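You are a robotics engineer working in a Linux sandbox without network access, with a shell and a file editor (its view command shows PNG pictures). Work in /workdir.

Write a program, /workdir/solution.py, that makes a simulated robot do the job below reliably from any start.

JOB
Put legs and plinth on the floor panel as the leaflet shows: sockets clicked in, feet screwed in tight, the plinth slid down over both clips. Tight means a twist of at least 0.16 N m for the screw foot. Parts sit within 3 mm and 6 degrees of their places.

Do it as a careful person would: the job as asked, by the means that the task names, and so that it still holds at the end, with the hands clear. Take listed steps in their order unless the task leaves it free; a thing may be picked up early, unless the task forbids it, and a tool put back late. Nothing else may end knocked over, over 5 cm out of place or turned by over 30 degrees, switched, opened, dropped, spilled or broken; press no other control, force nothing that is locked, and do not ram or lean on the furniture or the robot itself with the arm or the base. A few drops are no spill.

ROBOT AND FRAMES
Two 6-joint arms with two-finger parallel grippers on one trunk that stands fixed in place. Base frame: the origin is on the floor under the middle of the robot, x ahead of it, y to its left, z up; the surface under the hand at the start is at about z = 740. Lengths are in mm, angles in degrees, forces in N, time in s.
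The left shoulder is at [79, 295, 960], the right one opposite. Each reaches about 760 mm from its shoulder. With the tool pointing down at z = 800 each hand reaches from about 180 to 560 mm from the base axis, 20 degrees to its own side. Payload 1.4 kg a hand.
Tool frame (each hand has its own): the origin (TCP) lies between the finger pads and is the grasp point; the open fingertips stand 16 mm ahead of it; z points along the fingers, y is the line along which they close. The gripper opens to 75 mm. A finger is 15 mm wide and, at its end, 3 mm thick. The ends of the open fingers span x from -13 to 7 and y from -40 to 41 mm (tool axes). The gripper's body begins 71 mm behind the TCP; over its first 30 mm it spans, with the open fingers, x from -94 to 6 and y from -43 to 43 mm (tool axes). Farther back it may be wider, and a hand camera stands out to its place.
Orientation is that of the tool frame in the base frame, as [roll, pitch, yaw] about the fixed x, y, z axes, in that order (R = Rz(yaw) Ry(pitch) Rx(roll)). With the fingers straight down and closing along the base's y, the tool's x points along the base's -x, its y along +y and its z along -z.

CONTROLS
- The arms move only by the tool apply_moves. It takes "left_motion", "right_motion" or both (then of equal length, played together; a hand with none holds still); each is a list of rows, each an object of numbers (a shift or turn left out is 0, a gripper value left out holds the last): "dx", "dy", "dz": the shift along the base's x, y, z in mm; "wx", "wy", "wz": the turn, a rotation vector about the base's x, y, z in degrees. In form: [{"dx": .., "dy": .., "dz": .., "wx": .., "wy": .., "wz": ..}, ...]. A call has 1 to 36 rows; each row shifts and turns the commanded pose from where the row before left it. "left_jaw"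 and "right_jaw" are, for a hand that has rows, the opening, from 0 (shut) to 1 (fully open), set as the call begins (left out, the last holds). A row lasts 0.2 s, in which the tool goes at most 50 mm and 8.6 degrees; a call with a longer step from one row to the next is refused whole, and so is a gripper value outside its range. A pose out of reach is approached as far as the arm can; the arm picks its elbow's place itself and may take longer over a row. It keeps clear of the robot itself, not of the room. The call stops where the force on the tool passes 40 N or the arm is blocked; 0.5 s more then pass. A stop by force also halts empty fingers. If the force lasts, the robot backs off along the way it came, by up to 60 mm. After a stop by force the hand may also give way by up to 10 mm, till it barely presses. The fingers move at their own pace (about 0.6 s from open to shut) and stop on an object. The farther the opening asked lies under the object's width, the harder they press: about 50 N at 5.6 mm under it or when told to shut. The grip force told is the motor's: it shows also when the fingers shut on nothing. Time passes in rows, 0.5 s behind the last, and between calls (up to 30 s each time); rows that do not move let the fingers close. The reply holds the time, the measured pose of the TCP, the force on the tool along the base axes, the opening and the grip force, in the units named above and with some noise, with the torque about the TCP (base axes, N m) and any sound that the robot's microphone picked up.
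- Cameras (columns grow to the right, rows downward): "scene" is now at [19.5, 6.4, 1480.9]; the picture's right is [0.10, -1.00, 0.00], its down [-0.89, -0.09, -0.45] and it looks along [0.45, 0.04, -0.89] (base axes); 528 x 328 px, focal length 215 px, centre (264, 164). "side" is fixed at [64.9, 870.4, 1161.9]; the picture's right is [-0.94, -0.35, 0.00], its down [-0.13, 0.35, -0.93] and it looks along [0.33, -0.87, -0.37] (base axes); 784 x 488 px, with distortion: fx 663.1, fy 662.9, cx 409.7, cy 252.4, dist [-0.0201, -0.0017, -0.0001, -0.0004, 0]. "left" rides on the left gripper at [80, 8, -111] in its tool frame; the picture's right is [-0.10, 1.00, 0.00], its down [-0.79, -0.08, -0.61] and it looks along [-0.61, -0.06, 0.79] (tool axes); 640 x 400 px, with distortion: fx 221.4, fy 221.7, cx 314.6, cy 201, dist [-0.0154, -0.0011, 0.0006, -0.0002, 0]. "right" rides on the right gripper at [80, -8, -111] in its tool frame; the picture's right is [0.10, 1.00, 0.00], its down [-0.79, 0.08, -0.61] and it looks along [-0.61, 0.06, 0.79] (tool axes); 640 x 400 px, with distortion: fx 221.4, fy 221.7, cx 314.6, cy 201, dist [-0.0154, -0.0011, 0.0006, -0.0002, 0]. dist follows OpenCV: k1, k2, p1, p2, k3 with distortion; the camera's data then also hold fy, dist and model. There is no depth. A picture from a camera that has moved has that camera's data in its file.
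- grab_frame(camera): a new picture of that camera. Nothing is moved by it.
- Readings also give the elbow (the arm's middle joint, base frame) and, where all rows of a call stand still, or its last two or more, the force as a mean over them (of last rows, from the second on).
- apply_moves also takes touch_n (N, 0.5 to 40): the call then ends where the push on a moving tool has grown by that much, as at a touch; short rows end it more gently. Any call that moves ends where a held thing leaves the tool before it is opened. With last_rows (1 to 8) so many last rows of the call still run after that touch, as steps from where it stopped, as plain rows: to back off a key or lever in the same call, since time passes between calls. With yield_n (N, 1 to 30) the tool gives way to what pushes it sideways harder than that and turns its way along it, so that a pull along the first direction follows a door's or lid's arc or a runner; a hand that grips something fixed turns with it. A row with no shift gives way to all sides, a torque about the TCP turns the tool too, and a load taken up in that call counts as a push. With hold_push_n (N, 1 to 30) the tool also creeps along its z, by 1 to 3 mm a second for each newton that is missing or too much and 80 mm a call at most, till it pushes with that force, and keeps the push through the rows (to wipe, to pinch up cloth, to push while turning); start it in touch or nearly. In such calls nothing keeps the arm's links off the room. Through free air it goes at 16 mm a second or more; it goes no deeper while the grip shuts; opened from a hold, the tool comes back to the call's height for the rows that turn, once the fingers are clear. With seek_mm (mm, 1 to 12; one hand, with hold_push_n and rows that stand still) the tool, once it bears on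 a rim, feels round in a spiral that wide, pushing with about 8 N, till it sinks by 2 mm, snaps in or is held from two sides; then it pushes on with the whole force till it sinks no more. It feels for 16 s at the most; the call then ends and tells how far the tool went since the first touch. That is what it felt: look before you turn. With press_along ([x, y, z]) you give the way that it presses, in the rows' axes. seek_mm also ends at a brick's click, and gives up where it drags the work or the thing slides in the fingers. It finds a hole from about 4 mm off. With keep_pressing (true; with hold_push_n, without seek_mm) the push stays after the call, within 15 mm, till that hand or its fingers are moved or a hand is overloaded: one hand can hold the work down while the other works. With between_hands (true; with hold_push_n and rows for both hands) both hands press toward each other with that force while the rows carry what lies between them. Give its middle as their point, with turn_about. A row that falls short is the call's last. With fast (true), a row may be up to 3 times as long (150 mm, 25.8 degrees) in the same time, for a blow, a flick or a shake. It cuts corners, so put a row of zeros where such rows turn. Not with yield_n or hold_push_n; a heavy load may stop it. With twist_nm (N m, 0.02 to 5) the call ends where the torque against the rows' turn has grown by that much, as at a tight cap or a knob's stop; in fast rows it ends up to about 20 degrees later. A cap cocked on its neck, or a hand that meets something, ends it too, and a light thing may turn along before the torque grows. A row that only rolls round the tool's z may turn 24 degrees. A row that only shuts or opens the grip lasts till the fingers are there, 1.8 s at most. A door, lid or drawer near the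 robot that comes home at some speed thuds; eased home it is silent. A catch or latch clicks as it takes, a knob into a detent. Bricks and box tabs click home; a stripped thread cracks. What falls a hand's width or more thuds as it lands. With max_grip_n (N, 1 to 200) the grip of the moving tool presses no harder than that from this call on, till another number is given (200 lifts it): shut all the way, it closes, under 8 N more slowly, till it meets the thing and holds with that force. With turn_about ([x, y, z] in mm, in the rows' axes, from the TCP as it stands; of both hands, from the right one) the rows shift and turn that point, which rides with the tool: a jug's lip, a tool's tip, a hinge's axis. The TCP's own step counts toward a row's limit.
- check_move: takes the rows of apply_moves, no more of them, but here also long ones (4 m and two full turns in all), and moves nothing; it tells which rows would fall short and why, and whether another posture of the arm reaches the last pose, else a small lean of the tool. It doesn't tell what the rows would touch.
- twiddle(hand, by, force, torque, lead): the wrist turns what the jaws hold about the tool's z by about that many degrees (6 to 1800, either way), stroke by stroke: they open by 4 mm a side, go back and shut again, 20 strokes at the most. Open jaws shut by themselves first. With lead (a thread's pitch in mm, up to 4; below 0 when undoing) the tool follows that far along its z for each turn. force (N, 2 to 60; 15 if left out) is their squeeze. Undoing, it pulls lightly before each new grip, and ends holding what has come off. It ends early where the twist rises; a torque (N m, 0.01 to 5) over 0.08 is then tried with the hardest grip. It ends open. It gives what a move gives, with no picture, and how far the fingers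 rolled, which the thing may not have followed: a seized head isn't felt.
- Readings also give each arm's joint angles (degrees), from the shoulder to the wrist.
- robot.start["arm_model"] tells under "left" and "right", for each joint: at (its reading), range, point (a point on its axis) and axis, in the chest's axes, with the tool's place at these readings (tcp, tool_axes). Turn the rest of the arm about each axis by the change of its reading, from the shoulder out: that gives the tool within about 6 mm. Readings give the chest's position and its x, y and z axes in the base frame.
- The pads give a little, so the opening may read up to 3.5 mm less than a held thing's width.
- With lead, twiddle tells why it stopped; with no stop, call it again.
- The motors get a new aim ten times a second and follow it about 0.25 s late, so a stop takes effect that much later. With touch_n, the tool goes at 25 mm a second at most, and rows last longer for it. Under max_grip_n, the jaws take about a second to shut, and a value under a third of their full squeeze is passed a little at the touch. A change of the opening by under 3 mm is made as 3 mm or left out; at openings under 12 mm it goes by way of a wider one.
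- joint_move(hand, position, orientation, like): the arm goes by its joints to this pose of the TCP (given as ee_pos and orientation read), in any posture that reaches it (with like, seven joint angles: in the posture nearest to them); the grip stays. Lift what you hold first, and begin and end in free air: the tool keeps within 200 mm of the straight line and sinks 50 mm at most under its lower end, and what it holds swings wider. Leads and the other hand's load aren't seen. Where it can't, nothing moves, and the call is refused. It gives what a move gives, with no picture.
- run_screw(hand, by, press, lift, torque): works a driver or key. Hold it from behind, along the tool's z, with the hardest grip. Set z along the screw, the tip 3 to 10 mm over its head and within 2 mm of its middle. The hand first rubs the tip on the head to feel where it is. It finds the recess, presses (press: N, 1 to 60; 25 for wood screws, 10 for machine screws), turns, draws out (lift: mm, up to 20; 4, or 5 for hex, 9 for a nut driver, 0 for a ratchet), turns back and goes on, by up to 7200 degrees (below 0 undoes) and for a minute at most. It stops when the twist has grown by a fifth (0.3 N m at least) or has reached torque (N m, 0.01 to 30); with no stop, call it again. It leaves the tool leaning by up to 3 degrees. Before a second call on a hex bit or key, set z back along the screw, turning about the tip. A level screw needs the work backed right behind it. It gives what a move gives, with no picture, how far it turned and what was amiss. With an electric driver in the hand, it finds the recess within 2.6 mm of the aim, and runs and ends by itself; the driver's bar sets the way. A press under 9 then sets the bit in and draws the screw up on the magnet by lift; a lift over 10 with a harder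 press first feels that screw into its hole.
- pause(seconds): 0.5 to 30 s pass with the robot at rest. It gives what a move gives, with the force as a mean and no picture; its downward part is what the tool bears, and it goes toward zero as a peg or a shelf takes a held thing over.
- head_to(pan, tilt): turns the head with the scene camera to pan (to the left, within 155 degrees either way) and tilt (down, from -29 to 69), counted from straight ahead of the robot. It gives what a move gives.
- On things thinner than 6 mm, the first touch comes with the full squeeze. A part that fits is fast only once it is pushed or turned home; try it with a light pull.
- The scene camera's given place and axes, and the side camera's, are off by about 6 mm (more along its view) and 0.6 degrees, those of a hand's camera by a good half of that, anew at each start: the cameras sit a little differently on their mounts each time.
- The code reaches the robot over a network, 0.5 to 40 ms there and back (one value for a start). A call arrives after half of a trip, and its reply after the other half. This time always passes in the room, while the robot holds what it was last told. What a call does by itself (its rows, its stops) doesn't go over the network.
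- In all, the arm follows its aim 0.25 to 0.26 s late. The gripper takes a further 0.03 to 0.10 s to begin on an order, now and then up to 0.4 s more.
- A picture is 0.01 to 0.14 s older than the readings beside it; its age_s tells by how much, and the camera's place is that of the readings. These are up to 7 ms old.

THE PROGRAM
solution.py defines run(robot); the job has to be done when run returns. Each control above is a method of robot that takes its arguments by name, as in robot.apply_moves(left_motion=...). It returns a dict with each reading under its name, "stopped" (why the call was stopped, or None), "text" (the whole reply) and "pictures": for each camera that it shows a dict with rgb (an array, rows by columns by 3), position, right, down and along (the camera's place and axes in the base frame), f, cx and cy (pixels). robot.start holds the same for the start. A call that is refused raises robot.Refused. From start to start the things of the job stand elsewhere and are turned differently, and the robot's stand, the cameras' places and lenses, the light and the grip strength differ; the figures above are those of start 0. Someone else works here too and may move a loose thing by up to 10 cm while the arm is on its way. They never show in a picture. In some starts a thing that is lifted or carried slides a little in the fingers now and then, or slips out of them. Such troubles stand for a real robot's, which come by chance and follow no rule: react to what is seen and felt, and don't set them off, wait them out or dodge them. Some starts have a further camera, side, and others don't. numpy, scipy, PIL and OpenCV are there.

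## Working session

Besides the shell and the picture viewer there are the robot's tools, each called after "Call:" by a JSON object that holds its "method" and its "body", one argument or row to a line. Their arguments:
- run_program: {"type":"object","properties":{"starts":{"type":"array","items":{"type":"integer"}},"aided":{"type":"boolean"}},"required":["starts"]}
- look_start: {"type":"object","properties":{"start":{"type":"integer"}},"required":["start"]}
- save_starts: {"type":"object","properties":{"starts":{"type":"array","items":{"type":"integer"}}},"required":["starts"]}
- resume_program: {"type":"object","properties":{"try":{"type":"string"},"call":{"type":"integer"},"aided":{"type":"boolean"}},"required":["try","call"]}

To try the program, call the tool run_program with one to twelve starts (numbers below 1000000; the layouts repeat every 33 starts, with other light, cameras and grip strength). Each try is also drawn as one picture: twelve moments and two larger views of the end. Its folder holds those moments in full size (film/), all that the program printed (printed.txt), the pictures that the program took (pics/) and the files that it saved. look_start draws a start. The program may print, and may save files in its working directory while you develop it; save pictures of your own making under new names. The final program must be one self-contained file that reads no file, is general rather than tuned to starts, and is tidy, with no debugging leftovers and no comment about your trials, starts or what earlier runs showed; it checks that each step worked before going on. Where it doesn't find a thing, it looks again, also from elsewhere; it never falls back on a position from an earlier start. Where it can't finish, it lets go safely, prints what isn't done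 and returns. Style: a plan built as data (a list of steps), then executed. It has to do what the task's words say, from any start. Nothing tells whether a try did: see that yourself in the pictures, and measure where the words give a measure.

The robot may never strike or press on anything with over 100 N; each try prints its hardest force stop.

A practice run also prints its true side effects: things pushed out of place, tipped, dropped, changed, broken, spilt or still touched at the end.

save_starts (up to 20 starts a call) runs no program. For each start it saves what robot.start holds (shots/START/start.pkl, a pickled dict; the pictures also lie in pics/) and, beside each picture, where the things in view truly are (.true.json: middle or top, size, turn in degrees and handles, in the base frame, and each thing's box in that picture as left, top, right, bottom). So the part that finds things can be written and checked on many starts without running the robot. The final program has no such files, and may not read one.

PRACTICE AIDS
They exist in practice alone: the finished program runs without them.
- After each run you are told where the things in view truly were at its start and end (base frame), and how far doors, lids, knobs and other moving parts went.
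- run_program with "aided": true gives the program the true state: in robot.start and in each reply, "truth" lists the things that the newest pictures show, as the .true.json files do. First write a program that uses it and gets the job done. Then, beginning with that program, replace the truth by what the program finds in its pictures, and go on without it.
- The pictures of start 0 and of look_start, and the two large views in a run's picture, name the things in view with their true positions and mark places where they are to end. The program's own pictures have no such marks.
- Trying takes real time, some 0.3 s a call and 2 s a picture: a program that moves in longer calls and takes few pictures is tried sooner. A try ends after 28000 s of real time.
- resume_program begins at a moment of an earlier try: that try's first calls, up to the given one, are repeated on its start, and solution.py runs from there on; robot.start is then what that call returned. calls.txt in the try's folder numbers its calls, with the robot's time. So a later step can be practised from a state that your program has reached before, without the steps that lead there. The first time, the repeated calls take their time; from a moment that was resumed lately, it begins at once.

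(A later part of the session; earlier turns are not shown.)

```bash
cd /workdir; cat src/00_head.py src/10_geometry.py src/20_parts.py src/25_kinematics.py
```

```text
import functools
import itertools
import math
from dataclasses import dataclass, field

import cv2
import numpy as np
from scipy import ndimage
from scipy.optimize import least_squares
from scipy.spatial import ConvexHull
from scipy.spatial.transform import Rotation
# ---------------------------------------------------------------- geometry

UP = np.array([0.0, 0.0, 1.0])


def turn(vector):
    """Rotation matrix of a rotation vector in degrees."""
    return cv2.Rodrigues(np.radians(np.array(vector, float)))[0]


def turn_of(matrix):
    """Rotation vector, in degrees, of a rotation matrix or a pose."""
    return np.degrees(Rotation.from_matrix(matrix[:3, :3]).as_rotvec())


def pose(place=(0, 0, 0), rotation=(0, 0, 0)):
    """4x4 pose from a place and a rotation matrix or vector."""
    result = np.eye(4)
    result[:3, :3] = turn(rotation) if np.ndim(rotation) == 1 else rotation
    result[:3, 3] = place
    return result


def yawed(degrees):
    return pose(rotation=(0, 0, degrees))


def inverse(p):
    return np.linalg.inv(p)


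def carry(p, points):
    """Points of the frame p (or of each of many frames), in the frame that p is given in."""
    origin = p[:3, 3] if p.ndim == 2 else p[..., None, :3, 3]
    return np.asarray(points, float) @ np.swapaxes(p[..., :3, :3], -1, -2) + origin


def nudged(p, step):
    """p shifted by step[:3] and turned about its origin by step[3:], in world axes (also for many steps)."""
    step = np.asarray(step, float)
    result = np.broadcast_to(p, (*step.shape[:-1], 4, 4)).copy()
    result[..., :3, :3] = Rotation.from_rotvec(step[..., 3:], True).as_matrix() @ p[..., :3, :3]
    result[..., :3, 3] += step[..., :3]
    return result


def shifted(p, shift):
    result = p.copy()
    result[..., :3, 3] += shift
    return result


def raised(p, height):
    return shifted(p, UP * height)


def step_to(a, b):
    """The step with which nudged() takes a to b."""
    return np.r_[b[:3, 3] - a[:3, 3], turn_of(b[:3, :3] @ a[:3, :3].T)]


def unit(vectors):
    return vectors / (np.linalg.norm(vectors, axis=-1, keepdims=True) + 1e-12)


def heading(vector):
    return math.degrees(math.atan2(vector[1], vector[0]))


def tilt_of(p):
    return math.degrees(math.acos(np.clip(p[2, 2], -1, 1)))


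def wrapped(angle, period=360):
    return (angle + period / 2) % period - period / 2


def levelled(p):
    """p with its z axis set upright by the shortest turn."""
    axis = unit(np.cross(p[:3, 2], UP))
    return pose(p[:3, 3], turn(axis * tilt_of(p)) @ p[:3, :3])


def ring(radius, z, sides=40, phase=0.0):
    angles = np.radians(phase) + np.arange(sides) * 2 * np.pi / sides
    return np.c_[radius * np.cos(angles), radius * np.sin(angles), np.full(sides, z)]


def prism(radius, low, high, sides=40, phase=0.0):
    return np.r_[ring(radius, low, sides, phase), ring(radius, high, sides, phase)]


def box(xs, ys, zs):
    return np.array(list(itertools.product(xs, ys, zs)), float)


class Shape:
    """A union of convex solids, with the rims of its holes and points along all its edges."""

    def __init__(self, solids, rims=(), spacing=2.5):
        self.solids, self.planes, lines = solids, [], []
        for vertices in solids:
            hull = ConvexHull(vertices)
            self.planes.append(np.unique(hull.equations.round(6), axis=0))
            for face, others in enumerate(hull.neighbors):
                for corner, other in enumerate(others):
                    first, second = hull.equations[[face, other], :3]
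                    if face < other and first @ second < 0.9999:
                        ends = vertices[np.delete(hull.simplices[face], corner)]
                        lines.append((*ends, first, second, first @ second > 0.95))
        for loop, normal in rims:
            lines += [(a, b, normal, normal, False) for a, b in zip(loop, np.roll(loop, 1, 0))]
        rows = []
        for a, b, first, second, smooth in lines:
            length = np.linalg.norm(b - a)
            count = math.ceil(length / spacing)
            rows += [np.r_[a + (b - a) * (k + 0.5) / count, (b - a) / length, first, second,
                           smooth, length / count] for k in range(count)]
        rows = np.array(rows)
        self.points, self.tangents, self.first, self.second = np.split(rows[:, :12], 4, axis=1)
        self.smooth, self.lengths = rows[:, 12] > 0, rows[:, 13]
        self.corners = np.concatenate(solids)
        self.radius = np.linalg.norm(self.corners, axis=1).max()

    def hides(self, points, eye, margin):
        """Which points the shape, grown by margin, hides from the eye (all in its own frame)."""
        hidden = np.zeros(len(points), bool)
        for planes in self.planes:
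            near = points @ planes[:, :3].T + planes[:, 3] - margin
            slope = near - (planes[:, :3] @ eye + planes[:, 3] - margin) + 1e-9
            crossing = near / slope
            enter = np.where(slope > 0, crossing, 0).max(1)
            leave = np.where(slope < 0, crossing, 1).min(1)
            hidden |= np.maximum(enter, 0) < np.minimum(leave, 1)
        return hidden

    def distance(self, points):
        """Roughly how far the points (in its own frame) lie outside of the shape."""
        return np.min([(points @ p[:, :3].T + p[:, 3]).max(-1) for p in self.planes], axis=0)

    def edges_from(self, eye):
        """Indices of the edge points that can be seen from the eye."""
        sight = eye - self.points
        first, second = (sight * self.first).sum(1) > 0, (sight * self.second).sum(1) > 0
        chosen = np.flatnonzero(np.where(self.smooth, first ^ second, first | second))
        return chosen[~self.hides(self.points[chosen], eye, -0.15)]


def surface_points(vertices, spacing):
    """Points on the faces of a convex solid, about that far apart."""
    hull, points = ConvexHull(vertices), []
    for a, b, c in vertices[hull.simplices]:
        count = math.ceil(2 * max(np.linalg.norm([b - a, c - a, c - b], axis=1)) / spacing)
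        points += [a + (i * (b - a) + j * (c - a)) / count for i in range(count + 1) for j in range(count + 1 - i)]
    points = np.r_[vertices[hull.vertices], points]
    return points[np.unique((points / spacing).round(), axis=0, return_index=True)[1]]
# ---------------------------------------------------------------- the parts
# Each part's frame has its z axis up as the part is to end, and its origin on the face that seats.

TABLE_Z, TRAY_Z, PANEL_Z = 740.0, 749.5, 758.0
LEG_PLACES = ((-105, 80), (105, 80), (-105, -100), (105, -100))  # the first two: plinth side (+y)
PEG_OFFSETS = (-25, 25)
PEG_LENGTH, PLATE, BOSS_TOP = 10, 4, 25.3
HEX_LENGTH, TUBE_LENGTH = 18.5, 90
CLIP_HEIGHT, TAB_END = 14, 37
FOOT_HEIGHT, DISC = 42, 12
BOARD = 16

HOLES = np.array([(x, y + offset, 0) for x, y in LEG_PLACES for offset in PEG_OFFSETS], float)
PANEL = Shape([box((-149, 149), (-150, 150), (-18, 0))], [(ring(5, 0, 16) + hole, UP) for hole in HOLES], 5)
SOCKET = Shape(
    [box((-26.5, 26.5), (-34.5, 34.5), (0.1, PLATE - 0.1)), prism(20.8, PLATE - 0.1, BOSS_TOP),
     *(prism(4.5, -PEG_LENGTH, 0, 24) + (0, y, 0) for y in PEG_OFFSETS)],
    [(ring(16.7, BOSS_TOP, 6, 30), UP)])
TUBE = Shape([prism(15, 0, HEX_LENGTH, 6, 30), prism(16.5, HEX_LENGTH, TUBE_LENGTH)], [(ring(12.3, TUBE_LENGTH), UP)])
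CLIP = Shape(
    [prism(21, 0, CLIP_HEIGHT), box((-3.5, 3.5), (21, TAB_END - 3), (3, 11)),
     box((-10, 10), (TAB_END - 3, TAB_END), (0, CLIP_HEIGHT))],
    [(ring(16.8, CLIP_HEIGHT), UP), (ring(16.8, 0), -UP)])
FOOT = Shape([prism(27, FOOT_HEIGHT - DISC, FOOT_HEIGHT), prism(11, 0, FOOT_HEIGHT - DISC)])
PLINTH = Shape(
    [box((-149, 149), (0, BOARD), (0, 100)),
     *(box((x + side * 4.7, x + side * 14.7), (-9, 0), (21, 51)) for x in (-105, 105) for side in (-1, 1))], spacing=5)


@dataclass(eq=False)
class Kind:
    """A sort of part."""

    name: str
    shape: Shape
    count: int
    colour: str
    period: float  # it is the same again after this turn about its z axis
    rests: tuple  # (share, least, greatest) tilt of its z axis as it may lie about
    stands: tuple  # turns from upright in which it can be set down
    seat: float  # height of its origin over the panel when it has been put in
    entry: float  # height over the seat at which it first meets what takes it
    weight: float = 0.3

    @property
    def middle(self):
        return (self.shape.corners.min(0) + self.shape.corners.max(0)) / 2

    @property
    def round(self):
        return self.period <= 60


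UPRIGHT = (0, 0, 0)
SOCKETS = Kind("socket", SOCKET, 4, "dark", 180, ((4, 0, 4), (5, 8, 48), (1, 60, 110), (1, 176, 180)),
               ((0, 24, 0), (0, -24, 0)), 0, PEG_LENGTH)
TUBES = Kind("tube", TUBE, 4, "grey", 60, ((1, 0, 3), (4, 88, 92), (2, 10, 170), (1, 177, 180)),
             (UPRIGHT, (90, 0, 0), (0, 90, 0)), 6, 20)
CLIPS = Kind("clip", CLIP, 2, "orange", 360, ((1, 0, 3), (2, 3, 28)), (UPRIGHT,), 26, 70)
FEET = Kind("foot", FOOT, 4, "dark", 20, ((2, 0, 3), (2, 55, 70), (1, 177, 180)),
            (UPRIGHT, (62, 0, 0), (0, 62, 0)), 80, 16)
PLINTHS = Kind("plinth", PLINTH, 1, "blue", 360, ((1, 0, 2), (1, 88, 92)), (UPRIGHT,), 0, 27, weight=3.0)
KINDS = (SOCKETS, TUBES, CLIPS, FEET, PLINTHS)
THREAD_PITCH, THREAD_LENGTH = 3, 12


@dataclass(eq=False)
class Part:
    kind: Kind
    place: np.ndarray


@dataclass(eq=False)
class Slot:
    """A part's place on the panel. fast: the part in it has been clicked or screwed home."""

    name: str
    kind: Kind
    spot: tuple
    part: Part = None
    fast: bool = False

    def poses(self, panel):
        """The ways that a part can sit in it."""
        sunk = THREAD_LENGTH * (self.kind is FEET and self.fast)
        return [panel @ pose((*self.spot, self.kind.seat - sunk), (0, 0, yaw)) for yaw in range(0, 360, self.kind.period)]

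    def nearest(self, panel, place):
        return min(self.poses(panel), key=lambda seat: abs(step_to(seat, place)[5]))

    def has_entered(self, panel, place):
        """Whether a part at that place has found its way in, though it may not be home."""
        step = step_to(self.nearest(panel, place), place)
        return np.hypot(*step[:2]) < 5 and step[2] < self.kind.entry - 2.5 and tilt_of(place) < 6
# ---------------------------------------------------------------- the arms' build

JOINT_LOW = np.array([-148, -88, 18, -88, 2, -118.0])
JOINT_HIGH = np.array([173, 118, 175, 88, 178, 118.0])
UPPER_ARM, FOREARM, WRIST_LINK = 264, (245, 60), 74
STIFFNESS = np.array([80, 80, 80, 10, 10, 10.0])  # N m per radian
WRIST_IN_TOOL = np.array([-44, 0, -166.25])
DOWN = pose(rotation=(0, 180, 0))

FINGER_TIP = np.r_[box((-4, 6), (0, 3), (16,)), box((-25, 6), (0, 8), (-10,))]
FINGER = np.r_[box((-4, 6), (0, 3), (16,)), box((-46, 6), (0, 19), (-35,)), box((-50, 6), (0, 26), (-50, -62))]
FINGER_BACK = np.r_[box((-46,), (0, 19), (-35,)), box((-94, -46), (0, 26), (-50, -66))]
PALM = box((-94, 8), (-45, 45), (-105, -68))
WRIST = box((-84, -4), (-40, 40), (-140, -105))
CAMERA_STALK = box((0, 97), (-24, 24), (-135, -94))


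def pointing(yaw=0.0, pitch=0.0, roll=0.0):
    """Turn of a tool that points down, then leans sideways by roll and toward its yaw by pitch."""
    return yawed(yaw) @ pose(rotation=(0, -pitch, 0)) @ pose(rotation=(roll, 0, 0)) @ DOWN


def both_fingers(points, opening):
    one = points + (0, opening / 2, 0)
    return [one, one * (1, -1, 1)]


@functools.cache
def hand_shape(opening):
    return Shape([*both_fingers(FINGER, opening), *both_fingers(FINGER_BACK, opening), PALM, WRIST], spacing=50)


def link_poses(side, joints):
    """For joint readings (n x 6): the tool's poses, and the places of shoulder, elbow and both wrist joints."""
    q = np.atleast_2d(joints)
    azimuth = np.radians(-side * q[:, 0])
    outward = np.c_[np.cos(azimuth), np.sin(azimuth), np.zeros(len(q))]

    def link(out, up, lean):
        cos, sin = np.cos(np.radians(lean))[:, None], np.sin(np.radians(lean))[:, None]
        return outward * (out * cos + up * sin) + UP * (up * cos - out * sin)

    lean = q[:, 1:4].sum(1) - 180
    shoulder = (60, 300 * side, 960) + 20 * outward
    elbow = shoulder + link(0, UPPER_ARM, q[:, 1])
    knuckle = elbow + link(*FOREARM, q[:, 1] + q[:, 2] - 90)
    wrist = knuckle + link(0, -WRIST_LINK, lean)
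    angles = np.c_[-side * q[:, 0], lean, side * (q[:, 4] - 90)]
    axes = Rotation.from_euler("ZYX", angles, True) * Rotation.from_rotvec(np.outer(side * q[:, 5], UP), True)
    tool = np.tile(np.eye(4), (len(q), 1, 1))
    tool[:, :3, :3] = axes.as_matrix() @ DOWN[:3, :3]
    tool[:, :3, 3] = wrist - tool[:, :3, :3] @ WRIST_IN_TOOL
    return tool, np.stack([shoulder, elbow, knuckle, wrist], 1)


def read_pose(side, joints):
    """The tool's pose as the robot reckons it from the joint readings."""
    tool = link_poses(side, joints)[0]
    return tool if np.ndim(joints) == 2 else tool[0]


def read_joints(side, tool):
    """The inverse of read_pose. Out of reach, the elbow's angle comes out under its limit."""
    x, y, z = np.moveaxis(tool[..., :3, 3] + tool[..., :3, :3] @ WRIST_IN_TOOL - (60, 300 * side, 960), -1, 0)
    azimuth = np.arctan2(y, x)
    axes = tool[..., :3, :3] @ DOWN[:3, :3]
    cos, sin = np.cos(azimuth)[..., None], np.sin(azimuth)[..., None]
    out, across = cos * axes[..., 0, :] + sin * axes[..., 1, :], cos * axes[..., 1, :] - sin * axes[..., 0, :]
    lean = np.arctan2(out[..., 2], axes[..., 2, 2])
    roll, spin = np.arcsin(np.clip(-across[..., 2], -1, 1)), np.arctan2(across[..., 0], across[..., 1])
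    x, z = np.hypot(x, y) - 20 + WRIST_LINK * np.sin(lean), z + WRIST_LINK * np.cos(lean)
    span, forearm = np.hypot(x, z), np.hypot(*FOREARM)

    def corner(a, b, opposite):
        return np.arccos(np.clip((a ** 2 + b ** 2 - opposite ** 2) / (2 * a * b), -1, 1))

    shoulder = np.pi / 2 - np.arctan2(z, x) - corner(span, UPPER_ARM, forearm)
    elbow = np.pi - corner(UPPER_ARM, forearm, span) + math.atan2(FOREARM[1], FOREARM[0])
    return np.degrees(np.stack([-side * azimuth, shoulder, elbow, lean + np.pi - shoulder - elbow,
                                np.pi / 2 + side * roll, side * spin], -1))


def joint_room(joints):
    """Degrees left to the nearest joint limit."""
    return np.minimum(joints - JOINT_LOW, JOINT_HIGH - joints).min(-1)


class Build:
    """One arm as it truly is. Its errors: joint zeros (6), the camera's place and turn (6),
    the base's lean and place (5), and how much more than usual four joints give under weight."""

    SPREAD = np.array([1, 1, 1, 3, 3, 3, 4, 4, 4, 0.5, 0.5, 0.5, 1, 1, 10, 10, 10, 0.03, 0.06, 0.2, 0.2])
    USUAL_GIVE = np.array([0.05, 0.12, 0.33, 0.25])

    def __init__(self, side, stated_mount, errors=np.zeros(len(SPREAD))):
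        self.side, self.stated_mount, self.errors = side, stated_mount, errors
        self.mount = nudged(stated_mount, errors[6:12])
        foot = np.array([60, 300 * side, 900.0])
        self.stand = pose(foot + errors[14:17], (*errors[12:14], 0)) @ pose(-foot)

    def with_errors(self, errors):
        return Build(self.side, self.stated_mount, errors)

    def offsets(self, joints):
        """What the joints' true angles have over their readings."""
        _, shoulder, elbow, pitch, roll, _ = np.radians(np.moveaxis(joints, -1, 0))
        lean = shoulder + elbow + pitch
        at_wrist = np.sin(lean) * (0.97 + 0.63 * np.sin(roll))
        at_elbow = at_wrist + 5.1 * np.sin(shoulder + elbow - 0.24)
        torques = np.stack([at_elbow + 8.5 * np.sin(shoulder), at_elbow, at_wrist,
                            -0.63 * np.cos(roll) * np.cos(lean)], -1)
        result = np.zeros_like(joints) + self.errors[:6]
        result[..., 1:5] += torques * (self.USUAL_GIVE + self.errors[17:]) + 0.12 * np.tanh(torques / 0.08)
        return result

    def tool(self, joints):
        return self.stand @ read_pose(self.side, joints + self.offsets(joints))

    def camera(self, joints):
        return self.tool(joints) @ self.mount

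    def joints(self, tool):
        true = read_joints(self.side, inverse(self.stand) @ tool)
        return true - self.offsets(true - self.offsets(true - self.errors[:6]))

    def links(self, joints):
        tool, places = link_poses(self.side, joints + self.offsets(joints))
        return self.stand @ tool, carry(self.stand, places)

    def strain(self, joints, point, force, torque=(0, 0, 0)):
        """By how much the joints' aims must lead for the tool to exert a force (at a point) and a torque."""
        tool = self.tool(joints)
        moment = np.cross(point - tool[:3, 3], force) / 1000 + torque
        steps = np.array([step_to(tool, moved) for moved in self.tool(joints + 0.1 * np.eye(6))]) / 0.1
        return np.degrees((np.degrees(steps[:, :3]) @ force / 1000 + steps[:, 3:] @ moment) / STIFFNESS)
```

```bash
cd /workdir; cat src/30_vision.py src/40_arm.py src/45_room.py
```

```text
# ---------------------------------------------------------------- vision


def sample(image, pixels):
    """Bilinear values of an image at an array of pixel places."""
    flat = pixels.reshape(-1, 2).astype(np.float32)
    count = len(flat)
    flat = np.resize(flat, (count // 1024 + 1, 1024, 2))
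    values = cv2.remap(image, flat, None, cv2.INTER_LINEAR, borderMode=cv2.BORDER_REPLICATE)
    return values.reshape(-1, *image.shape[2:])[:count].reshape(*pixels.shape[:-1], *image.shape[2:])


class View:
    """One picture with its camera, and the things that stand in the way of its view."""

    def __init__(self, picture):
        self.image = cv2.GaussianBlur(picture["rgb"].astype(np.float32), (0, 0), 0.6)
        self.focal = np.array([picture["f"], picture.get("fy", picture["f"])])
        self.centre = np.array([picture["cx"], picture["cy"]])
        self.radial = np.array(picture.get("dist", (0, 0)))[:2]
        self.skew = np.array(picture.get("dist", (0, 0, 0, 0)))[2:4]
        left, _, right = np.linalg.svd(np.array([picture[k] for k in ("right", "down", "along")]).T)
        self.stated = pose(picture["position"], left @ right)
        self.camera = self.stated
        self.covers = []

    def project(self, points):
        local = (points - self.camera[:3, 3]) @ self.camera[:3, :3]
        flat = np.clip(local[..., :2] / np.maximum(local[..., 2:], 1.0), -3, 3)
        square = (flat ** 2).sum(-1, keepdims=True)
        bent = flat * (1 + self.radial[0] * square + self.radial[1] * square ** 2)
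        bent += 2 * flat * (flat @ self.skew[::-1])[..., None] + square * self.skew[::-1]
        return bent * self.focal + self.centre

    def inside(self, pixels, border=3):
        size = np.array(self.image.shape[1::-1])
        return ((pixels > border) & (pixels < size - 1 - border)).all(-1)

    def hidden(self, points, others=()):
        hidden = np.zeros(len(points), bool)
        for shape, place in [*self.covers, *others]:
            back = inverse(place)
            hidden |= shape.hides(carry(back, points), carry(back, self.camera[:3, 3]), 1.0)
        return hidden

    def open_edges(self, shape, place, others=()):
        """Indices of the shape's edge points that this picture should show."""
        chosen = shape.edges_from(carry(inverse(place), self.camera[:3, 3]))
        points = carry(place, shape.points[chosen])
        shown = self.inside(self.project(points))
        return chosen[shown][~self.hidden(points[shown], others)]

    def match_edges(self, shape, place, chosen, reach):
        """For edge points: the offset to the picture's nearest edge (px), its strength (0 to 1),
        how the offset changes with a step of the pose, and the points' weights."""
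        points = carry(place, shape.points[chosen])
        pixels = self.project(points)
        along = self.project(points + shape.tangents[chosen] @ place[:3, :3].T) - pixels
        weights = np.minimum(1, np.linalg.norm(along, axis=1) * shape.lengths[chosen] / 3)
        along = unit(along)
        across = along[:, ::-1] * (1, -1)
        offsets = np.arange(-reach - 1, reach + 1.1, 0.5)
        grid = pixels[:, None] + offsets[:, None] * across[:, None]
        profile = sum(sample(self.image, grid + s * along[:, None]) for s in (-1.5, 0, 1.5)) / 3
        slope = np.linalg.norm(profile[:, 2:] - profile[:, :-2], axis=2)
        level = profile[:, 1:-1].mean(2)
        slope, left, right, offsets = slope[:, 1:-1], slope[:, :-2], slope[:, 2:], offsets[2:-2]
        strength = slope ** 2 / (slope ** 2 + (3 + 0.07 * level[:, 1:-1]) ** 2)
        strength *= (slope >= left) & (slope > right)
        best = (np.arange(len(points)), (strength * np.exp(-0.7 * (offsets / reach) ** 2)).argmax(1))
        bend = np.maximum(2 * slope[best] - left[best] - right[best], 1e-3)
        found = offsets[best[1]] + np.clip(0.25 * (right[best] - left[best]) / bend, -0.25, 0.25)
        push = np.stack([((self.project(points + axis) - pixels) * across).sum(1) for axis in np.eye(3)], 1)
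        jacobian = np.c_[push, np.radians(np.cross(points - place[:3, 3], push))]
        return found, strength[best], jacobian, weights


@dataclass
class Fit:
    place: np.ndarray
    support: float
    information: np.ndarray
    seen: float


def doubt(slack, frame=np.eye(4), lever=(0, 0, 0)):
    """Covariance of a pose that is off by so many mm and degrees (two numbers or six) in a frame's axes.

    lever: from the point that it turns about to its origin."""
    axes = np.kron(np.eye(2), frame[:3, :3])
    axes[:3, 3:] = np.radians(np.cross(frame[:3, :3].T, lever)).T
    return axes * np.repeat(slack, 6 // len(slack)) ** 2.0 @ axes.T


def fit_edges(shape, start, views, slack=(10, 10), reaches=(6, 5, 4, 3, 2, 2), others=(), anchor=None, edges=None):
    """Move a shape till its edges lie on those in the pictures.

    slack: how far it is likely to lie from anchor or start (see doubt), or a covariance."""
    anchor = start if anchor is None else anchor
    prior = np.linalg.inv(slack if np.ndim(slack) == 2 else doubt(slack))
    place = start
    for index, reach in enumerate(reaches):
        if index % 3 == 0:
            shown = edges or [view.open_edges(shape, place, others) for view in views]
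        matches = [view.match_edges(shape, place, some, reach) for view, some in zip(views, shown) if len(some)]
        if not matches:
            return Fit(start, 0.0, np.zeros((6, 6)), 0.0)
        found, strength, jacobian, weights = (np.concatenate(m) for m in zip(*matches))
        step, pull = np.zeros(6), prior @ step_to(place, anchor)
        for scale in (0.5, 0.3, 0.2):
            miss = (found - jacobian @ step) / (scale * reach)
            trust = weights * strength / (1 + miss ** 2) ** 1.5
            information = jacobian.T * trust @ jacobian
            step = np.linalg.solve(information + prior, jacobian.T @ (trust * found) + pull)
        place = nudged(place, step)
    support = weights @ (strength * np.exp(-((found - jacobian @ step) / 0.8) ** 2)) / weights.sum()
    return Fit(place, support, information, weights.sum())


def locate(shape, guess, views, covariance, others=(), tries=30):
    """The best of many fits that start from all about a guess."""
    weight = np.linalg.inv(covariance)

    def merit(fit):
        step = step_to(guess, fit.place)
        return fit.support - 0.004 * step @ weight @ step

    edges = [view.open_edges(shape, guess, others) for view in views]
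    steps = np.random.default_rng(0).multivariate_normal(np.zeros(6), covariance, tries)
    fits = [fit_edges(shape, start, views, covariance, (5, 4, 3, 2), anchor=guess, edges=edges)
            for start in [guess, *nudged(guess, steps)]]
    fits = sorted(fits, key=merit)[-3:]
    return max((fit_edges(shape, f.place, views, covariance, (3, 2, 2, 2), others, guess) for f in fits), key=merit)


def scatter_search(score, start, covariance, count=400, rounds=4, keep=5):
    """Poses about start that score best, by ever narrower random draws about the best so far."""
    random = np.random.default_rng(0)
    steps = np.zeros((1, 6))
    for level in range(rounds):
        draws = random.multivariate_normal(np.zeros(6), covariance * 0.25 ** level, count)
        steps = np.r_[steps, steps[np.arange(count) % len(steps)] + draws]
        steps = steps[np.argsort(-score(nudged(start, steps)))[:max(keep, count // 12 // 2 ** level)]]
    return nudged(start, steps[:keep])
# ---------------------------------------------------------------- moving an arm

FULL_OPENING = 75.0
ROW_KEYS = ("dx", "dy", "dz", "wx", "wy", "wz")


class Setback(Exception):
    """Something didn't go as planned; another look and another go may mend it."""


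class Stopped(Setback):
    """The robot ended a move early."""


def rows_needed(a, b, mm, degrees):
    step = step_to(a, b)
    return max(1, math.ceil(np.linalg.norm(step[:3]) / mm), math.ceil(np.linalg.norm(step[3:]) / degrees))


def between(a, b, count):
    """Poses on the straight way from a (left out) to b."""
    return nudged(a, np.outer(np.arange(1, count + 1) / count, step_to(a, b)))


def eased(start, path):
    """The path with a gentle start and end, and a moment at rest."""
    path = np.r_[[start], path]
    count = len(path) - 1
    times = [0.3, *np.arange(0.9, count - 0.9), count - 0.55, count - 0.15, count, count]
    return np.array([np.interp(times, range(count + 1), column) for column in path.T]).T


class Arm:
    """One arm. joints is where it has got to, aim where it was last told to go."""

    def __init__(self, robot, name, side):
        self.robot, self.name, self.side = robot, name, side
        self.note(robot.start)
        stated_camera = View(robot.start["pictures"][name]).stated
        self.build = Build(side, inverse(read_pose(side, self.joints)) @ stated_camera)
        self.aim = self.joints
        self.white = None  # the panel's colour in its camera

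    def note(self, reply):
        def value(key):
            return np.array(reply[f"{self.name}_{key}"], float)

        axes = Rotation.from_euler("xyz", value("orientation"), True).as_matrix()
        self.joints = read_joints(self.side, pose(value("ee_pos"), axes))
        self.opening, self.force, self.torque = float(value("opening")), value("force"), value("torque")
        self.reply = reply

    @property
    def tool(self):
        return self.build.tool(self.joints)

    @property
    def aimed(self):
        return self.build.tool(self.aim)

    def play(self, path, opening=None, **options):
        """Send the aim through a list of joint readings, one to a row."""
        if joint_room(np.array(path)).min() < -12:
            raise Setback(f"the {self.name} arm can't reach that far")
        if opening is not None:
            options[f"{self.name}_jaw"] = float(np.clip(opening / FULL_OPENING, 0, 1))
        for first in range(0, len(path), 36):
            piece = np.clip(path[first:first + 36], JOINT_LOW - 0.5, JOINT_HIGH + 0.5)
            poses = read_pose(self.side, np.r_[[self.aim], piece])
            rows = []
            for a, b in zip(poses, poses[1:]):
                count = rows_needed(a, b, 48, 8.3)
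                rows += [dict(zip(ROW_KEYS, (step_to(a, b) / count).round(4).tolist()))] * count
            for start in range(0, len(rows), 36):
                self.note(self.robot.apply_moves(**{f"{self.name}_motion": rows[start:start + 36]}, **options))
                if self.reply["stopped"] or "out of reach" in self.reply["text"]:
                    self.aim = self.joints
                    raise Stopped(f"the {self.name} arm was stopped: {self.reply['stopped'] or 'out of reach'}")
            self.aim = piece[-1]

    def straight(self, goal, mm=25, degrees=6):
        """The path on which the aim goes straight to a tool pose."""
        return self.build.joints(between(self.aimed, goal, rows_needed(self.aimed, goal, mm, degrees)))

    def line(self, goal, mm=25, degrees=6, **options):
        self.play(eased(self.aim, self.straight(goal, mm, degrees)), **options)

    def settle(self, goal, tolerance=1.0, tries=3):
        """In free air, take out what sag and friction have left between the tool and its goal."""
        for _ in range(tries):
            if np.linalg.norm(step_to(self.tool, goal) * (1, 1, 0.5, 1, 1, 1)) < tolerance:
                break
            self.play([self.aim + self.build.joints(goal) - self.joints])

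    def relax(self):
        """Take all push off the tool."""
        self.play(np.linspace(self.aim, self.joints, 2 + int(np.abs(self.aim - self.joints).max() / 2.5))[1:])
        self.play([self.joints])

    def set_fingers(self, opening, **options):
        self.play([self.aim], opening, **options)

    def look(self):
        view = View(self.robot.grab_frame(camera=self.name)["pictures"][self.name])
        view.joints = read_joints(self.side, view.stated @ inverse(self.build.stated_mount))
        view.arm, view.opening = self, self.opening
        self.joints = view.joints
        return self.place_camera(view)

    def place_camera(self, view):
        view.camera = self.build.camera(view.joints)
        view.tool = self.build.tool(view.joints)
        view.covers = [(hand_shape(round(view.opening)), view.tool)]
        return view
# ---------------------------------------------------------------- keeping clear

FAR = 40.0
BASE_PLATE = Shape([box((-200, 160), (-445, 445), (600, 882))], spacing=500)
LEAFLET = Shape([np.r_[box((0, 400), (-330, 330), (700,)), box((135, 400), (-330, 330), (1030,))]], spacing=500)
TRAY_CLUTTER_Z = 766.0


@functools.cache
def hand_points(opening):
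    """Points on the fingertips, and on the rest of the hand."""
    tips = np.concatenate(both_fingers(surface_points(FINGER_TIP, 7), opening))
    finger = np.r_[surface_points(FINGER, 14), surface_points(FINGER_BACK, 16)]
    rest = [*both_fingers(finger[finger[:, 2] < -12], opening),
            surface_points(PALM, 26), surface_points(CAMERA_STALK, 22)]
    return tips, np.concatenate(rest)


def gaps(points, obstacles):
    """For each cloud of points (n x m x 3), how near it comes to the obstacles."""
    flat = points.reshape(-1, 3)
    least = np.full(len(flat), FAR * 2)
    for shape, place in obstacles:
        corners = carry(place, shape.corners)
        near = np.arange(len(flat))
        for axis in (2, 0, 1):
            values = flat[near, axis]
            near = near[(values > corners[:, axis].min() - FAR * 2) & (values < corners[:, axis].max() + FAR * 2)]
        if len(near):
            least[near] = np.minimum(least[near], shape.distance(carry(inverse(place), flat[near])))
    return least.reshape(points.shape[:-1]).min(-1)


def clearance(arm, joints, opening, obstacles):
    """How far the fingertips, and how far hand and forearm, keep from table and obstacles."""
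    tools, places = arm.build.links(joints)
    _, elbow, knuckle, wrist = places.swapaxes(0, 1)
    tips, rest = (carry(tools, points) for points in hand_points(round(opening)))
    links = np.stack([wrist, wrist + 45 * tools[:, :3, 2], knuckle, (2 * knuckle + elbow) / 3], 1)
    tip_gap = np.minimum(gaps(tips, obstacles), tips[..., 2].min(1) - TABLE_Z)
    rest_gap = np.minimum(gaps(rest, obstacles), rest[..., 2].min(1) - TRAY_CLUTTER_Z + 8)
    link_gap = np.minimum(gaps(links, obstacles), links[..., 2].min(1) - TRAY_CLUTTER_Z) - 42
    return np.minimum(tip_gap, FAR), np.minimum(np.minimum(rest_gap, link_gap), FAR - 5)


def lifted(arm, joints, level):
    """Joints that bring the tool up to a level: straight up while it reaches, then by the shoulder."""
    tool = arm.build.tool(joints)
    rise = max(0.0, level - tool[2, 3])
    for share in (1, 0.75, 0.5, 0.25, 0):
        result = arm.build.joints(raised(tool, rise * share))
        if joint_room(result) > 2:
            break
    lever = np.hypot(tool[0, 3] - 80, tool[1, 3] - 300 * arm.side)
    return result - np.degrees(rise * (1 - share) / lever) * np.eye(6)[1]


def joint_path(arm, stops, mm=36, degrees=7):
    """Rows from one set of joint readings to the next, in none of which the tool goes farther than that."""
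    path = []
    for a, b in zip(stops, stops[1:]):
        poses = arm.build.tool(np.linspace(a, b, 7))
        steps = np.array([step_to(p, q) for p, q in zip(poses, poses[1:])])
        count = 6 * (np.linalg.norm(steps.reshape(-1, 2, 3), axis=2) / (mm, degrees)).max()
        path += list(np.linspace(a, b, math.ceil(count) + 1)[1:])
    return np.array(path or [stops[-1]])


def route(arm, goal, obstacles, opening, load=None, margin=18):
    """A path of joint readings to the goal, as low as it can go clear of everything."""
    options = []
    for level in (0, 830, 860, 890, 920, 950, 980, 1020):
        stops = [arm.aim, lifted(arm, arm.aim, level), lifted(arm, goal, level), goal]
        path = np.r_[[arm.aim], joint_path(arm, stops, 14, 4)]
        room = np.minimum(*clearance(arm, path, opening, obstacles))
        if load is not None:
            points = carry(arm.build.tool(path), load)
            room = np.minimum(room, np.minimum(gaps(points, obstacles), points[..., 2].min(1) - TRAY_CLUTTER_Z))
        places = arm.build.tool(path)[:, :3, 3]
        aside = np.linalg.norm(places[:, None, :2] - places[[0, -1], :2], axis=2)
        wanted = np.minimum(margin, (room[[0, -1]] - 2 + 0.3 * aside).min(1))
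        options.append(((room - wanted).min(), level, stops))
        if options[-1][0] >= 0:
            break
    return eased(arm.aim, joint_path(arm, max(options)[2]))


def travel(arm, goal, obstacles, opening=FULL_OPENING):
    """Take an empty hand to the goal's joint readings."""
    arm.play(route(arm, goal, obstacles, max(opening, arm.opening)), opening)
    if np.abs(arm.aim - arm.joints).max() > 1.2:  # after a stop, the robot aims elsewhere than was noted
        arm.aim = arm.joints
        arm.play(joint_path(arm, [arm.aim, goal], 8, 2))


def body_of(arm):
    """An arm as obstacles to the other."""
    tools, places = arm.build.links(arm.joints)
    cube = box(*[(-36, 36)] * 3)
    limbs = [np.r_[cube + a, cube + b] for a, b in itertools.pairwise([*places[0, 1:], carry(tools[0], (-44, 0, -120))])]
    return [(hand_shape(round(arm.opening)), tools[0]), (Shape([CAMERA_STALK], spacing=500), tools[0]),
            (Shape(limbs, spacing=500), pose())]


def viewpoints(arm, marks, obstacles, count, facing=UP, pool=0.25):
    """Postures from which the hand's camera sees marks on a face well. Of the best share, the most unlike."""
    x, y, _ = marks.mean(0)
    low, high = (max(235, x - 300), y - 300, 890, -80, -20, -35), (max(300, x + 40), y + 300, 1000, 80, 45, 35)
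    draws = np.random.default_rng(0).uniform(low, high, (4000, 6))
    joints = arm.build.joints(np.array([shifted(pointing(*d[3:]), d[:3]) for d in draws if d[1] * arm.side > -100]))
    joints = joints[joint_room(joints) > 6]
    joints = joints[np.minimum(*clearance(arm, joints, FULL_OPENING, obstacles)) >= 30]
    merits = []
    for tool in arm.build.tool(joints):
        camera = tool @ arm.build.mount
        local = carry(inverse(camera), marks)
        shown = (np.abs(local[:, :2]) < local[:, 2:] * (1.25, 0.8)).all(1)
        shown &= ~hand_shape(75).hides(carry(inverse(tool), marks), arm.build.mount[:3, 3], 3)
        merits.append(shown @ ((camera[:3, 3] - marks) @ facing / np.linalg.norm(local, axis=1) ** 1.3))
    joints = joints[np.argsort(merits)[::-1][:max(10, int(len(joints) * pool))]]
    chosen = list(joints[:1])
    while 0 < len(chosen) < count:
        chosen.append(joints[np.linalg.norm(joints[:, None] - chosen, axis=2).min(1).argmax()])
    ordered = [arm.aim]
    while chosen:
        ordered.append(chosen.pop(int(np.linalg.norm(chosen - ordered[-1], axis=1).argmin())))
    return ordered[1:]
```

```bash
cd /workdir; cat src/50_calibration.py src/55_finding.py
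```

```text
# ---------------------------------------------------------------- the panel as a yardstick

BORDER = np.concatenate([carry(yawed(a), np.c_[np.full(9, 149.5), np.linspace(-135, 135, 9), np.zeros(9)])
                         for a in range(0, 360, 90)])
OUTWARD = np.repeat([yawed(a)[:3, 0] for a in range(0, 360, 90)], 9, axis=0)
PANEL_MARKS = np.r_[HOLES, BORDER[::2]]


def brightness(view, points):
    """Logarithm of the blue value, in which the white panel stands out most from wood."""
    pixels = view.project(points)
    return np.where(view.inside(pixels), np.log(sample(view.image, pixels)[..., 2] + 5), np.nan)


def outline_score(view, places):
    """For many panel poses: how much paler the picture is just inside the outline than outside."""
    outside = brightness(view, carry(places, BORDER + 20 * OUTWARD))
    score = 0
    for inset in (4, 14):
        contrast = brightness(view, carry(places, BORDER - inset * OUTWARD)) - outside
        score = score + np.nan_to_num(np.clip(contrast, -0.1, 0.2)).mean(-1) / 0.4
    return score


def hole_score(view, places):
    """For one or many panel poses: how dark the picture is where they have the holes."""
    around = brightness(view, carry(places, (HOLES[:, None] + ring(11, 0, 6)).reshape(-1, 3)))
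    around = np.sort(around.reshape(*around.shape[:-1], len(HOLES), 6))[..., 1]
    return np.nan_to_num(np.clip(around - brightness(view, carry(places, HOLES)), 0, 0.4)).mean(-1) / 0.4


def find_panel(view):
    """The panel's pose in the head camera's picture, but for quarter turns."""
    spots = box(range(260, 700, 10), range(-260, 270, 10), (PANEL_Z,))
    places = np.concatenate([shifted(np.tile(yawed(yaw), (len(spots), 1, 1)), spots) for yaw in range(-45, 45, 5)])
    scores = outline_score(view, places)
    fits = [fit_edges(PANEL, places[k], [view], (10, 10, 0.1, 0.1, 0.1, 5), (3, 3, 2)) for k in np.argsort(-scores)[:5]]
    best = max(fits, key=lambda fit: fit.support)
    return best.place if scores.max() > 0.45 and best.support > 0.25 else None


def see_panel(panel, views, others):
    """The panel's pose as pictures have it, if it lies about where it was; else None."""
    for spread, tries in ((1, 12), (3, 40)):
        fit = locate(PANEL, panel, views, doubt((3 * spread, 3 * spread, 2, 0.4, 0.4, spread)), others, tries)
        if fit.support > 0.55:
            break
    return fit.place if fit.support > 0.42 and fit.seen > 40 else None


def seek_panel(panel, views, others):
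    """The panel's pose after it has been moved by a hand's width or two."""
    steps = box(range(-130, 131, 10), range(-130, 131, 10), range(-36, 37, 4))
    places = nudged(panel, np.insert(steps, [2, 2, 2], 0, axis=1))
    return see_panel(places[sum(outline_score(view, places) for view in views).argmax()], views, others)


class Calibration:
    """Finds both arms' errors, and the panel's place, from hand pictures of the panel."""

    def __init__(self, arms, panel):
        self.arms, self.first_panel, self.sightings = arms, panel, []
        self.spread = np.r_[Build.SPREAD, Build.SPREAD, 8, 8, 2]
        self.values = np.zeros(len(self.spread))
        self.covariance = np.diag(self.spread ** 2)
        self.random = np.random.default_rng(0)

    def unpack(self, values):
        x, y, yaw = values[-3:]
        builds = {arm: arm.build.with_errors(errors) for arm, errors in zip(self.arms, np.split(values[:-3], 2))}
        return builds, nudged(self.first_panel, np.array([x, y, 0, 0, 0, yaw]))

    @property
    def panel(self):
        return self.unpack(self.values)[1]

    def sight(self, view):
        """Fit the panel in a hand picture, from wherever the errors not yet known may have put it."""
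        draws = map(self.unpack, self.random.multivariate_normal(self.values, self.covariance, 60))
        steps = [step_to(self.panel, view.camera @ inverse(builds[view.arm].camera(view.joints)) @ panel)
                 for builds, panel in draws]
        covariance = 2 * np.cov(np.transpose(steps)) + np.diag([3, 3, 3, 0.5, 0.5, 0.5]) ** 2
        options = []
        for quarter in map(yawed, range(0, 360, 360 if self.sightings else 90)):
            starts = scatter_search(lambda places: outline_score(view, places) + hole_score(view, places),
                                    self.panel @ quarter, covariance, 800)
            for start in starts[::2]:
                fit = fit_edges(PANEL, start, [view], (20, 6), (6, 4, 3, 2, 2, 2))
                options.append((fit.support + hole_score(view, fit.place), len(options), fit, quarter))
        merit, _, fit, quarter = max(options)
        if fit.support < 0.5 or fit.seen < 80 or merit < (0.9 if self.sightings else 1.3):
            return None
        self.first_panel = self.first_panel @ quarter
        return fit

    def add(self, view):
        fit = self.sight(view)
        if fit:
            spread = np.linalg.inv(fit.information + 1e-3 * np.eye(6)) + np.diag([0.3] * 3 + [0.08] * 3) ** 2
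            self.sightings.append((view, view.camera, fit.place, np.linalg.cholesky(np.linalg.inv(spread)).T))
            self.solve()
        return fit

    def misfit(self, values):
        builds, panel = self.unpack(values)
        misses = [weight @ step_to(place, camera @ inverse(builds[view.arm].camera(view.joints)) @ panel)
                  for view, camera, place, weight in self.sightings]
        return np.concatenate([*misses, values / self.spread])

    def solve(self):
        result = least_squares(self.misfit, self.values, loss="cauchy", f_scale=3, x_scale=self.spread, max_nfev=8)
        self.values, self.covariance = result.x, np.linalg.inv(result.jac.T @ result.jac)
        for arm, build in self.unpack(self.values)[0].items():
            arm.build = build
# ---------------------------------------------------------------- finding loose parts


def soft(value, width):
    return np.clip(0.5 + value / width, 0, 1)


def panel_white(views, panel):
    points = carry(panel, box(range(-120, 121, 20), range(-120, 121, 20), (0,)))
    values = [sample(v.image, v.project(points))[v.inside(v.project(points)) & ~v.hidden(points)] for v in views]
    return np.median(np.concatenate(values), axis=0)


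def colour_maps(view):
    """How much each pixel has each kind's colour (0 to 1), and where the hand isn't in the way."""
    if not hasattr(view, "maps"):
        red, green, blue = np.moveaxis(np.log((view.image + 8) / (view.arm.white + 8)), 2, 0)
        blueness = cv2.GaussianBlur(blue - red, (0, 0), 1.0)
        neutral = soft(blueness + 0.17 - 0.06 * np.minimum(green + 0.8, 0), 0.12) * soft(0.3 - blueness, 0.15)
        free = np.ones(green.shape, np.float32)
        shape, tool = view.covers[0]
        for solid in shape.solids:
            cv2.fillConvexPoly(free, cv2.convexHull(view.project(carry(tool, solid)).round().astype(np.int32)), 0)
        view.maps = {
            "dark": neutral * soft(-0.85 - green, 0.3),
            "grey": neutral * soft(-0.25 - green, 0.15) * (0.5 + 0.5 * soft(green + 1.2, 0.3)),
            "blue": soft(blueness - 0.1, 0.12) * soft(-0.4 - green, 0.2),
            "orange": soft(red - green - 0.45, 0.15) * soft(-blueness - 0.7, 0.25),
            "free": cv2.erode(free, np.ones((7, 7), np.uint8), borderValue=0),
        }
    return view.maps


def colour_at(view, colour, points):
    """The colour's value at points, and the weight that each value deserves."""
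    maps, pixels = colour_maps(view), view.project(points)
    return sample(maps[colour].astype(np.float32), pixels), sample(maps["free"], pixels) * view.inside(pixels)


def colour_peaks(colour, views, panel):
    """Spots over the table that have the colour from all sides, the strongest first."""
    axes = np.arange(170, panel[0, 3] + 300, 7), np.arange(-640, 660, 7), np.arange(TABLE_Z + 7, 850, 14)
    points = np.stack(np.meshgrid(*axes, indexing="ij"), -1)
    total, weight = np.zeros(points.shape[:3]), np.full(points.shape[:3], 0.15)
    for view in views:
        value, free = colour_at(view, colour, points)
        free *= (300 / np.linalg.norm(points - view.camera[:3, 3], axis=-1)) ** 2
        total, weight = total + value * free, weight + free
    filled = ndimage.gaussian_filter((total / weight) ** 3, (1.3, 1.3, 0.5))
    column = filled.max(2)
    peaks = np.argwhere((column == ndimage.maximum_filter(column, 7)) & (column > 0.1))
    peaks = sorted(map(tuple, peaks), key=lambda peak: -column[peak])
    return [points[peak][filled[peak].argmax()] for peak in peaks]


def best_views(views, point, count):
    """The nearest views that show a point."""
    around = point + box((-20, 20), (-20, 20), (0,))
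    merits = [colour_at(v, "free", around)[1].mean() / np.linalg.norm(v.camera[:3, 3] - point) for v in views]
    return [views[k] for k in np.argsort(merits)[::-1][:count] if merits[k] > 0]


def contour_score(kind, places, views, band):
    """For many poses: how well the kind's colour lies just inside the outline and not outside."""
    shape = kind.shape
    points, first, second = (a[::3] for a in (shape.points, shape.first, shape.second))
    total, weight = np.zeros(len(places)), np.full(len(places), 3.0)
    for view in views:
        eyes = carry(inverse(places), [view.camera[:3, 3]])[:, 0]
        facing = [eyes @ normals.T > (points * normals).sum(1) for normals in (first, second)]
        which, edge = np.nonzero(facing[0] ^ facing[1])
        outward = unit(np.cross(points[edge] - eyes[which], shape.tangents[::3][edge]))
        outward *= band * np.sign((outward * (first + second)[edge]).sum(1))[:, None]
        pairs = carry(places[which], np.stack([points[edge] - 0.7 * outward, points[edge] + outward], 1))
        values, free = colour_at(view, kind.colour, pairs)
        free = free.min(1) * shape.lengths[::3][edge]
        total += np.bincount(which, free * (values[:, 0] - 0.6 * values[:, 1]), len(places))
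        weight += np.bincount(which, 0.8 * free + 0.2 * shape.lengths[::3][edge], len(places))
    return total / weight


def lowest(kind, places):
    return carry(places, kind.shape.corners)[..., 2].min(-1)


def resting_poses(kind, spot, count):
    """Random poses in which a part of the kind could rest about a spot."""
    random = np.random.default_rng(0)
    shares, least, greatest = np.array(kind.rests, float).T
    rest = random.choice(len(shares), count, p=shares / shares.sum())
    spin = random.choice((0, 180), count) if kind is PLINTHS else random.uniform(0, 360, count)
    angles = np.c_[random.uniform(0, 360, count), random.uniform(least[rest], greatest[rest]), spin]
    places = np.tile(np.eye(4), (count, 1, 1))
    places[:, :3, :3] = Rotation.from_euler("ZXZ", angles, True).as_matrix()
    reach = np.ptp(kind.shape.corners, axis=0) / 5
    places[:, :3, 3] = spot - places[:, :3, :3] @ kind.middle
    places[:, :3, 3] += (places[:, :3, :3] @ random.normal(0, reach, (count, 3))[..., None])[..., 0]
    places[:, 2, 3] += random.choice((TABLE_Z, TRAY_Z, TRAY_Z, PANEL_Z), count) - lowest(kind, places)
    return places


def look_alikes(kind, place):
    """Poses of a part that fill about the same room as this one."""
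    turns = {TUBES: [(0, 0, 0), (180, 0, 0)], PLINTHS: [(0, 0, 0), (180, 0, 0), (0, 180, 0), (0, 0, 180)],
             SOCKETS: [(0, 0, 0), (0, 0, 90)]}.get(kind, [(0, 0, 0)])
    centre = pose((0, BOARD / 2, 50) if kind is PLINTHS else kind.middle)
    return [place @ centre @ pose(rotation=t) @ inverse(centre) for t in turns]


def fit_near(kind, spot, views, others=()):
    """The best fit of a part of the kind about a spot, and how well its colour agrees."""
    views = best_views(views, spot, 5)
    size = np.ptp(kind.shape.corners, axis=0).max()
    random = np.random.default_rng(0)
    places = resting_poses(kind, spot, 1200)
    for level, keep in enumerate((40, 20, 10, 6)):
        scores = contour_score(kind, places, views[:4], size / 12 * 0.75 ** level + 1)
        scores -= np.clip(np.abs(lowest(kind, places) - TRAY_Z) - 11, 0, None) / 40
        places = places[np.argsort(-scores)[:keep]]
        if scores.max() < 0.2:
            return Fit(places[0], 0.0, np.zeros((6, 6)), 0.0), 0.0
        if keep > 6:
            steps = random.normal(0, np.repeat([size / 16 + 1, 700 / size], 3) * 0.55 ** level, (400, 6))
            centred = places[np.arange(400) % keep] @ pose(kind.middle)
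            places = np.r_[places, nudged(centred, steps) @ pose(-kind.middle)]
    starts = [start for place in places[[0, 2, 5]] for start in look_alikes(kind, place)]
    fits = [fit_edges(kind.shape, start, views[:3], (8, 12), (4, 3, 3, 2), others) for start in starts]
    fit = fit_edges(kind.shape, max(fits, key=lambda f: f.support).place, views, (8, 12), (3, 2, 2), others)
    return fit, contour_score(kind, fit.place[None], views, 2.5)[0]


def overlap(kind, place, obstacles):
    """The share of a part's edges that would lie inside other things."""
    points = carry(place, kind.shape.points[::4])
    return np.mean(gaps(points[:, None], obstacles) < 0.5)


def find_parts(wanted, views, panel, known):
    """Fits of loose parts, at most so many of each kind as wanted says, apart from the known things."""
    found = []
    for colour in {kind.colour for kind in wanted}:
        kinds = [kind for kind in wanted if kind.colour == colour]
        spots = [s for s in colour_peaks(colour, views, panel) if gaps(s[None, None], known)[0] > 3]
        for spot in spots[:3 * sum(wanted[kind] for kind in kinds) + 2]:
            sure = [(kind.shape, fit.place) for merit, kind, fit in found if merit > 1.05]
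            if gaps(spot[None, None], sure)[0] > 3:
                for kind in kinds:
                    fit, agreement = fit_near(kind, spot, views, known)
                    found.append((fit.support + agreement, kind, fit))
    chosen = []
    for merit, kind, fit in sorted(found, key=lambda entry: -entry[0]):
        taken = [*known, *((k.shape, f.place) for k, f, _ in chosen)]
        if merit > 0.7 and sum(k is kind for k, _, _ in chosen) < wanted[kind] and overlap(kind, fit.place, taken) < 0.1:
            chosen.append((kind, fit, merit))
    return chosen
```

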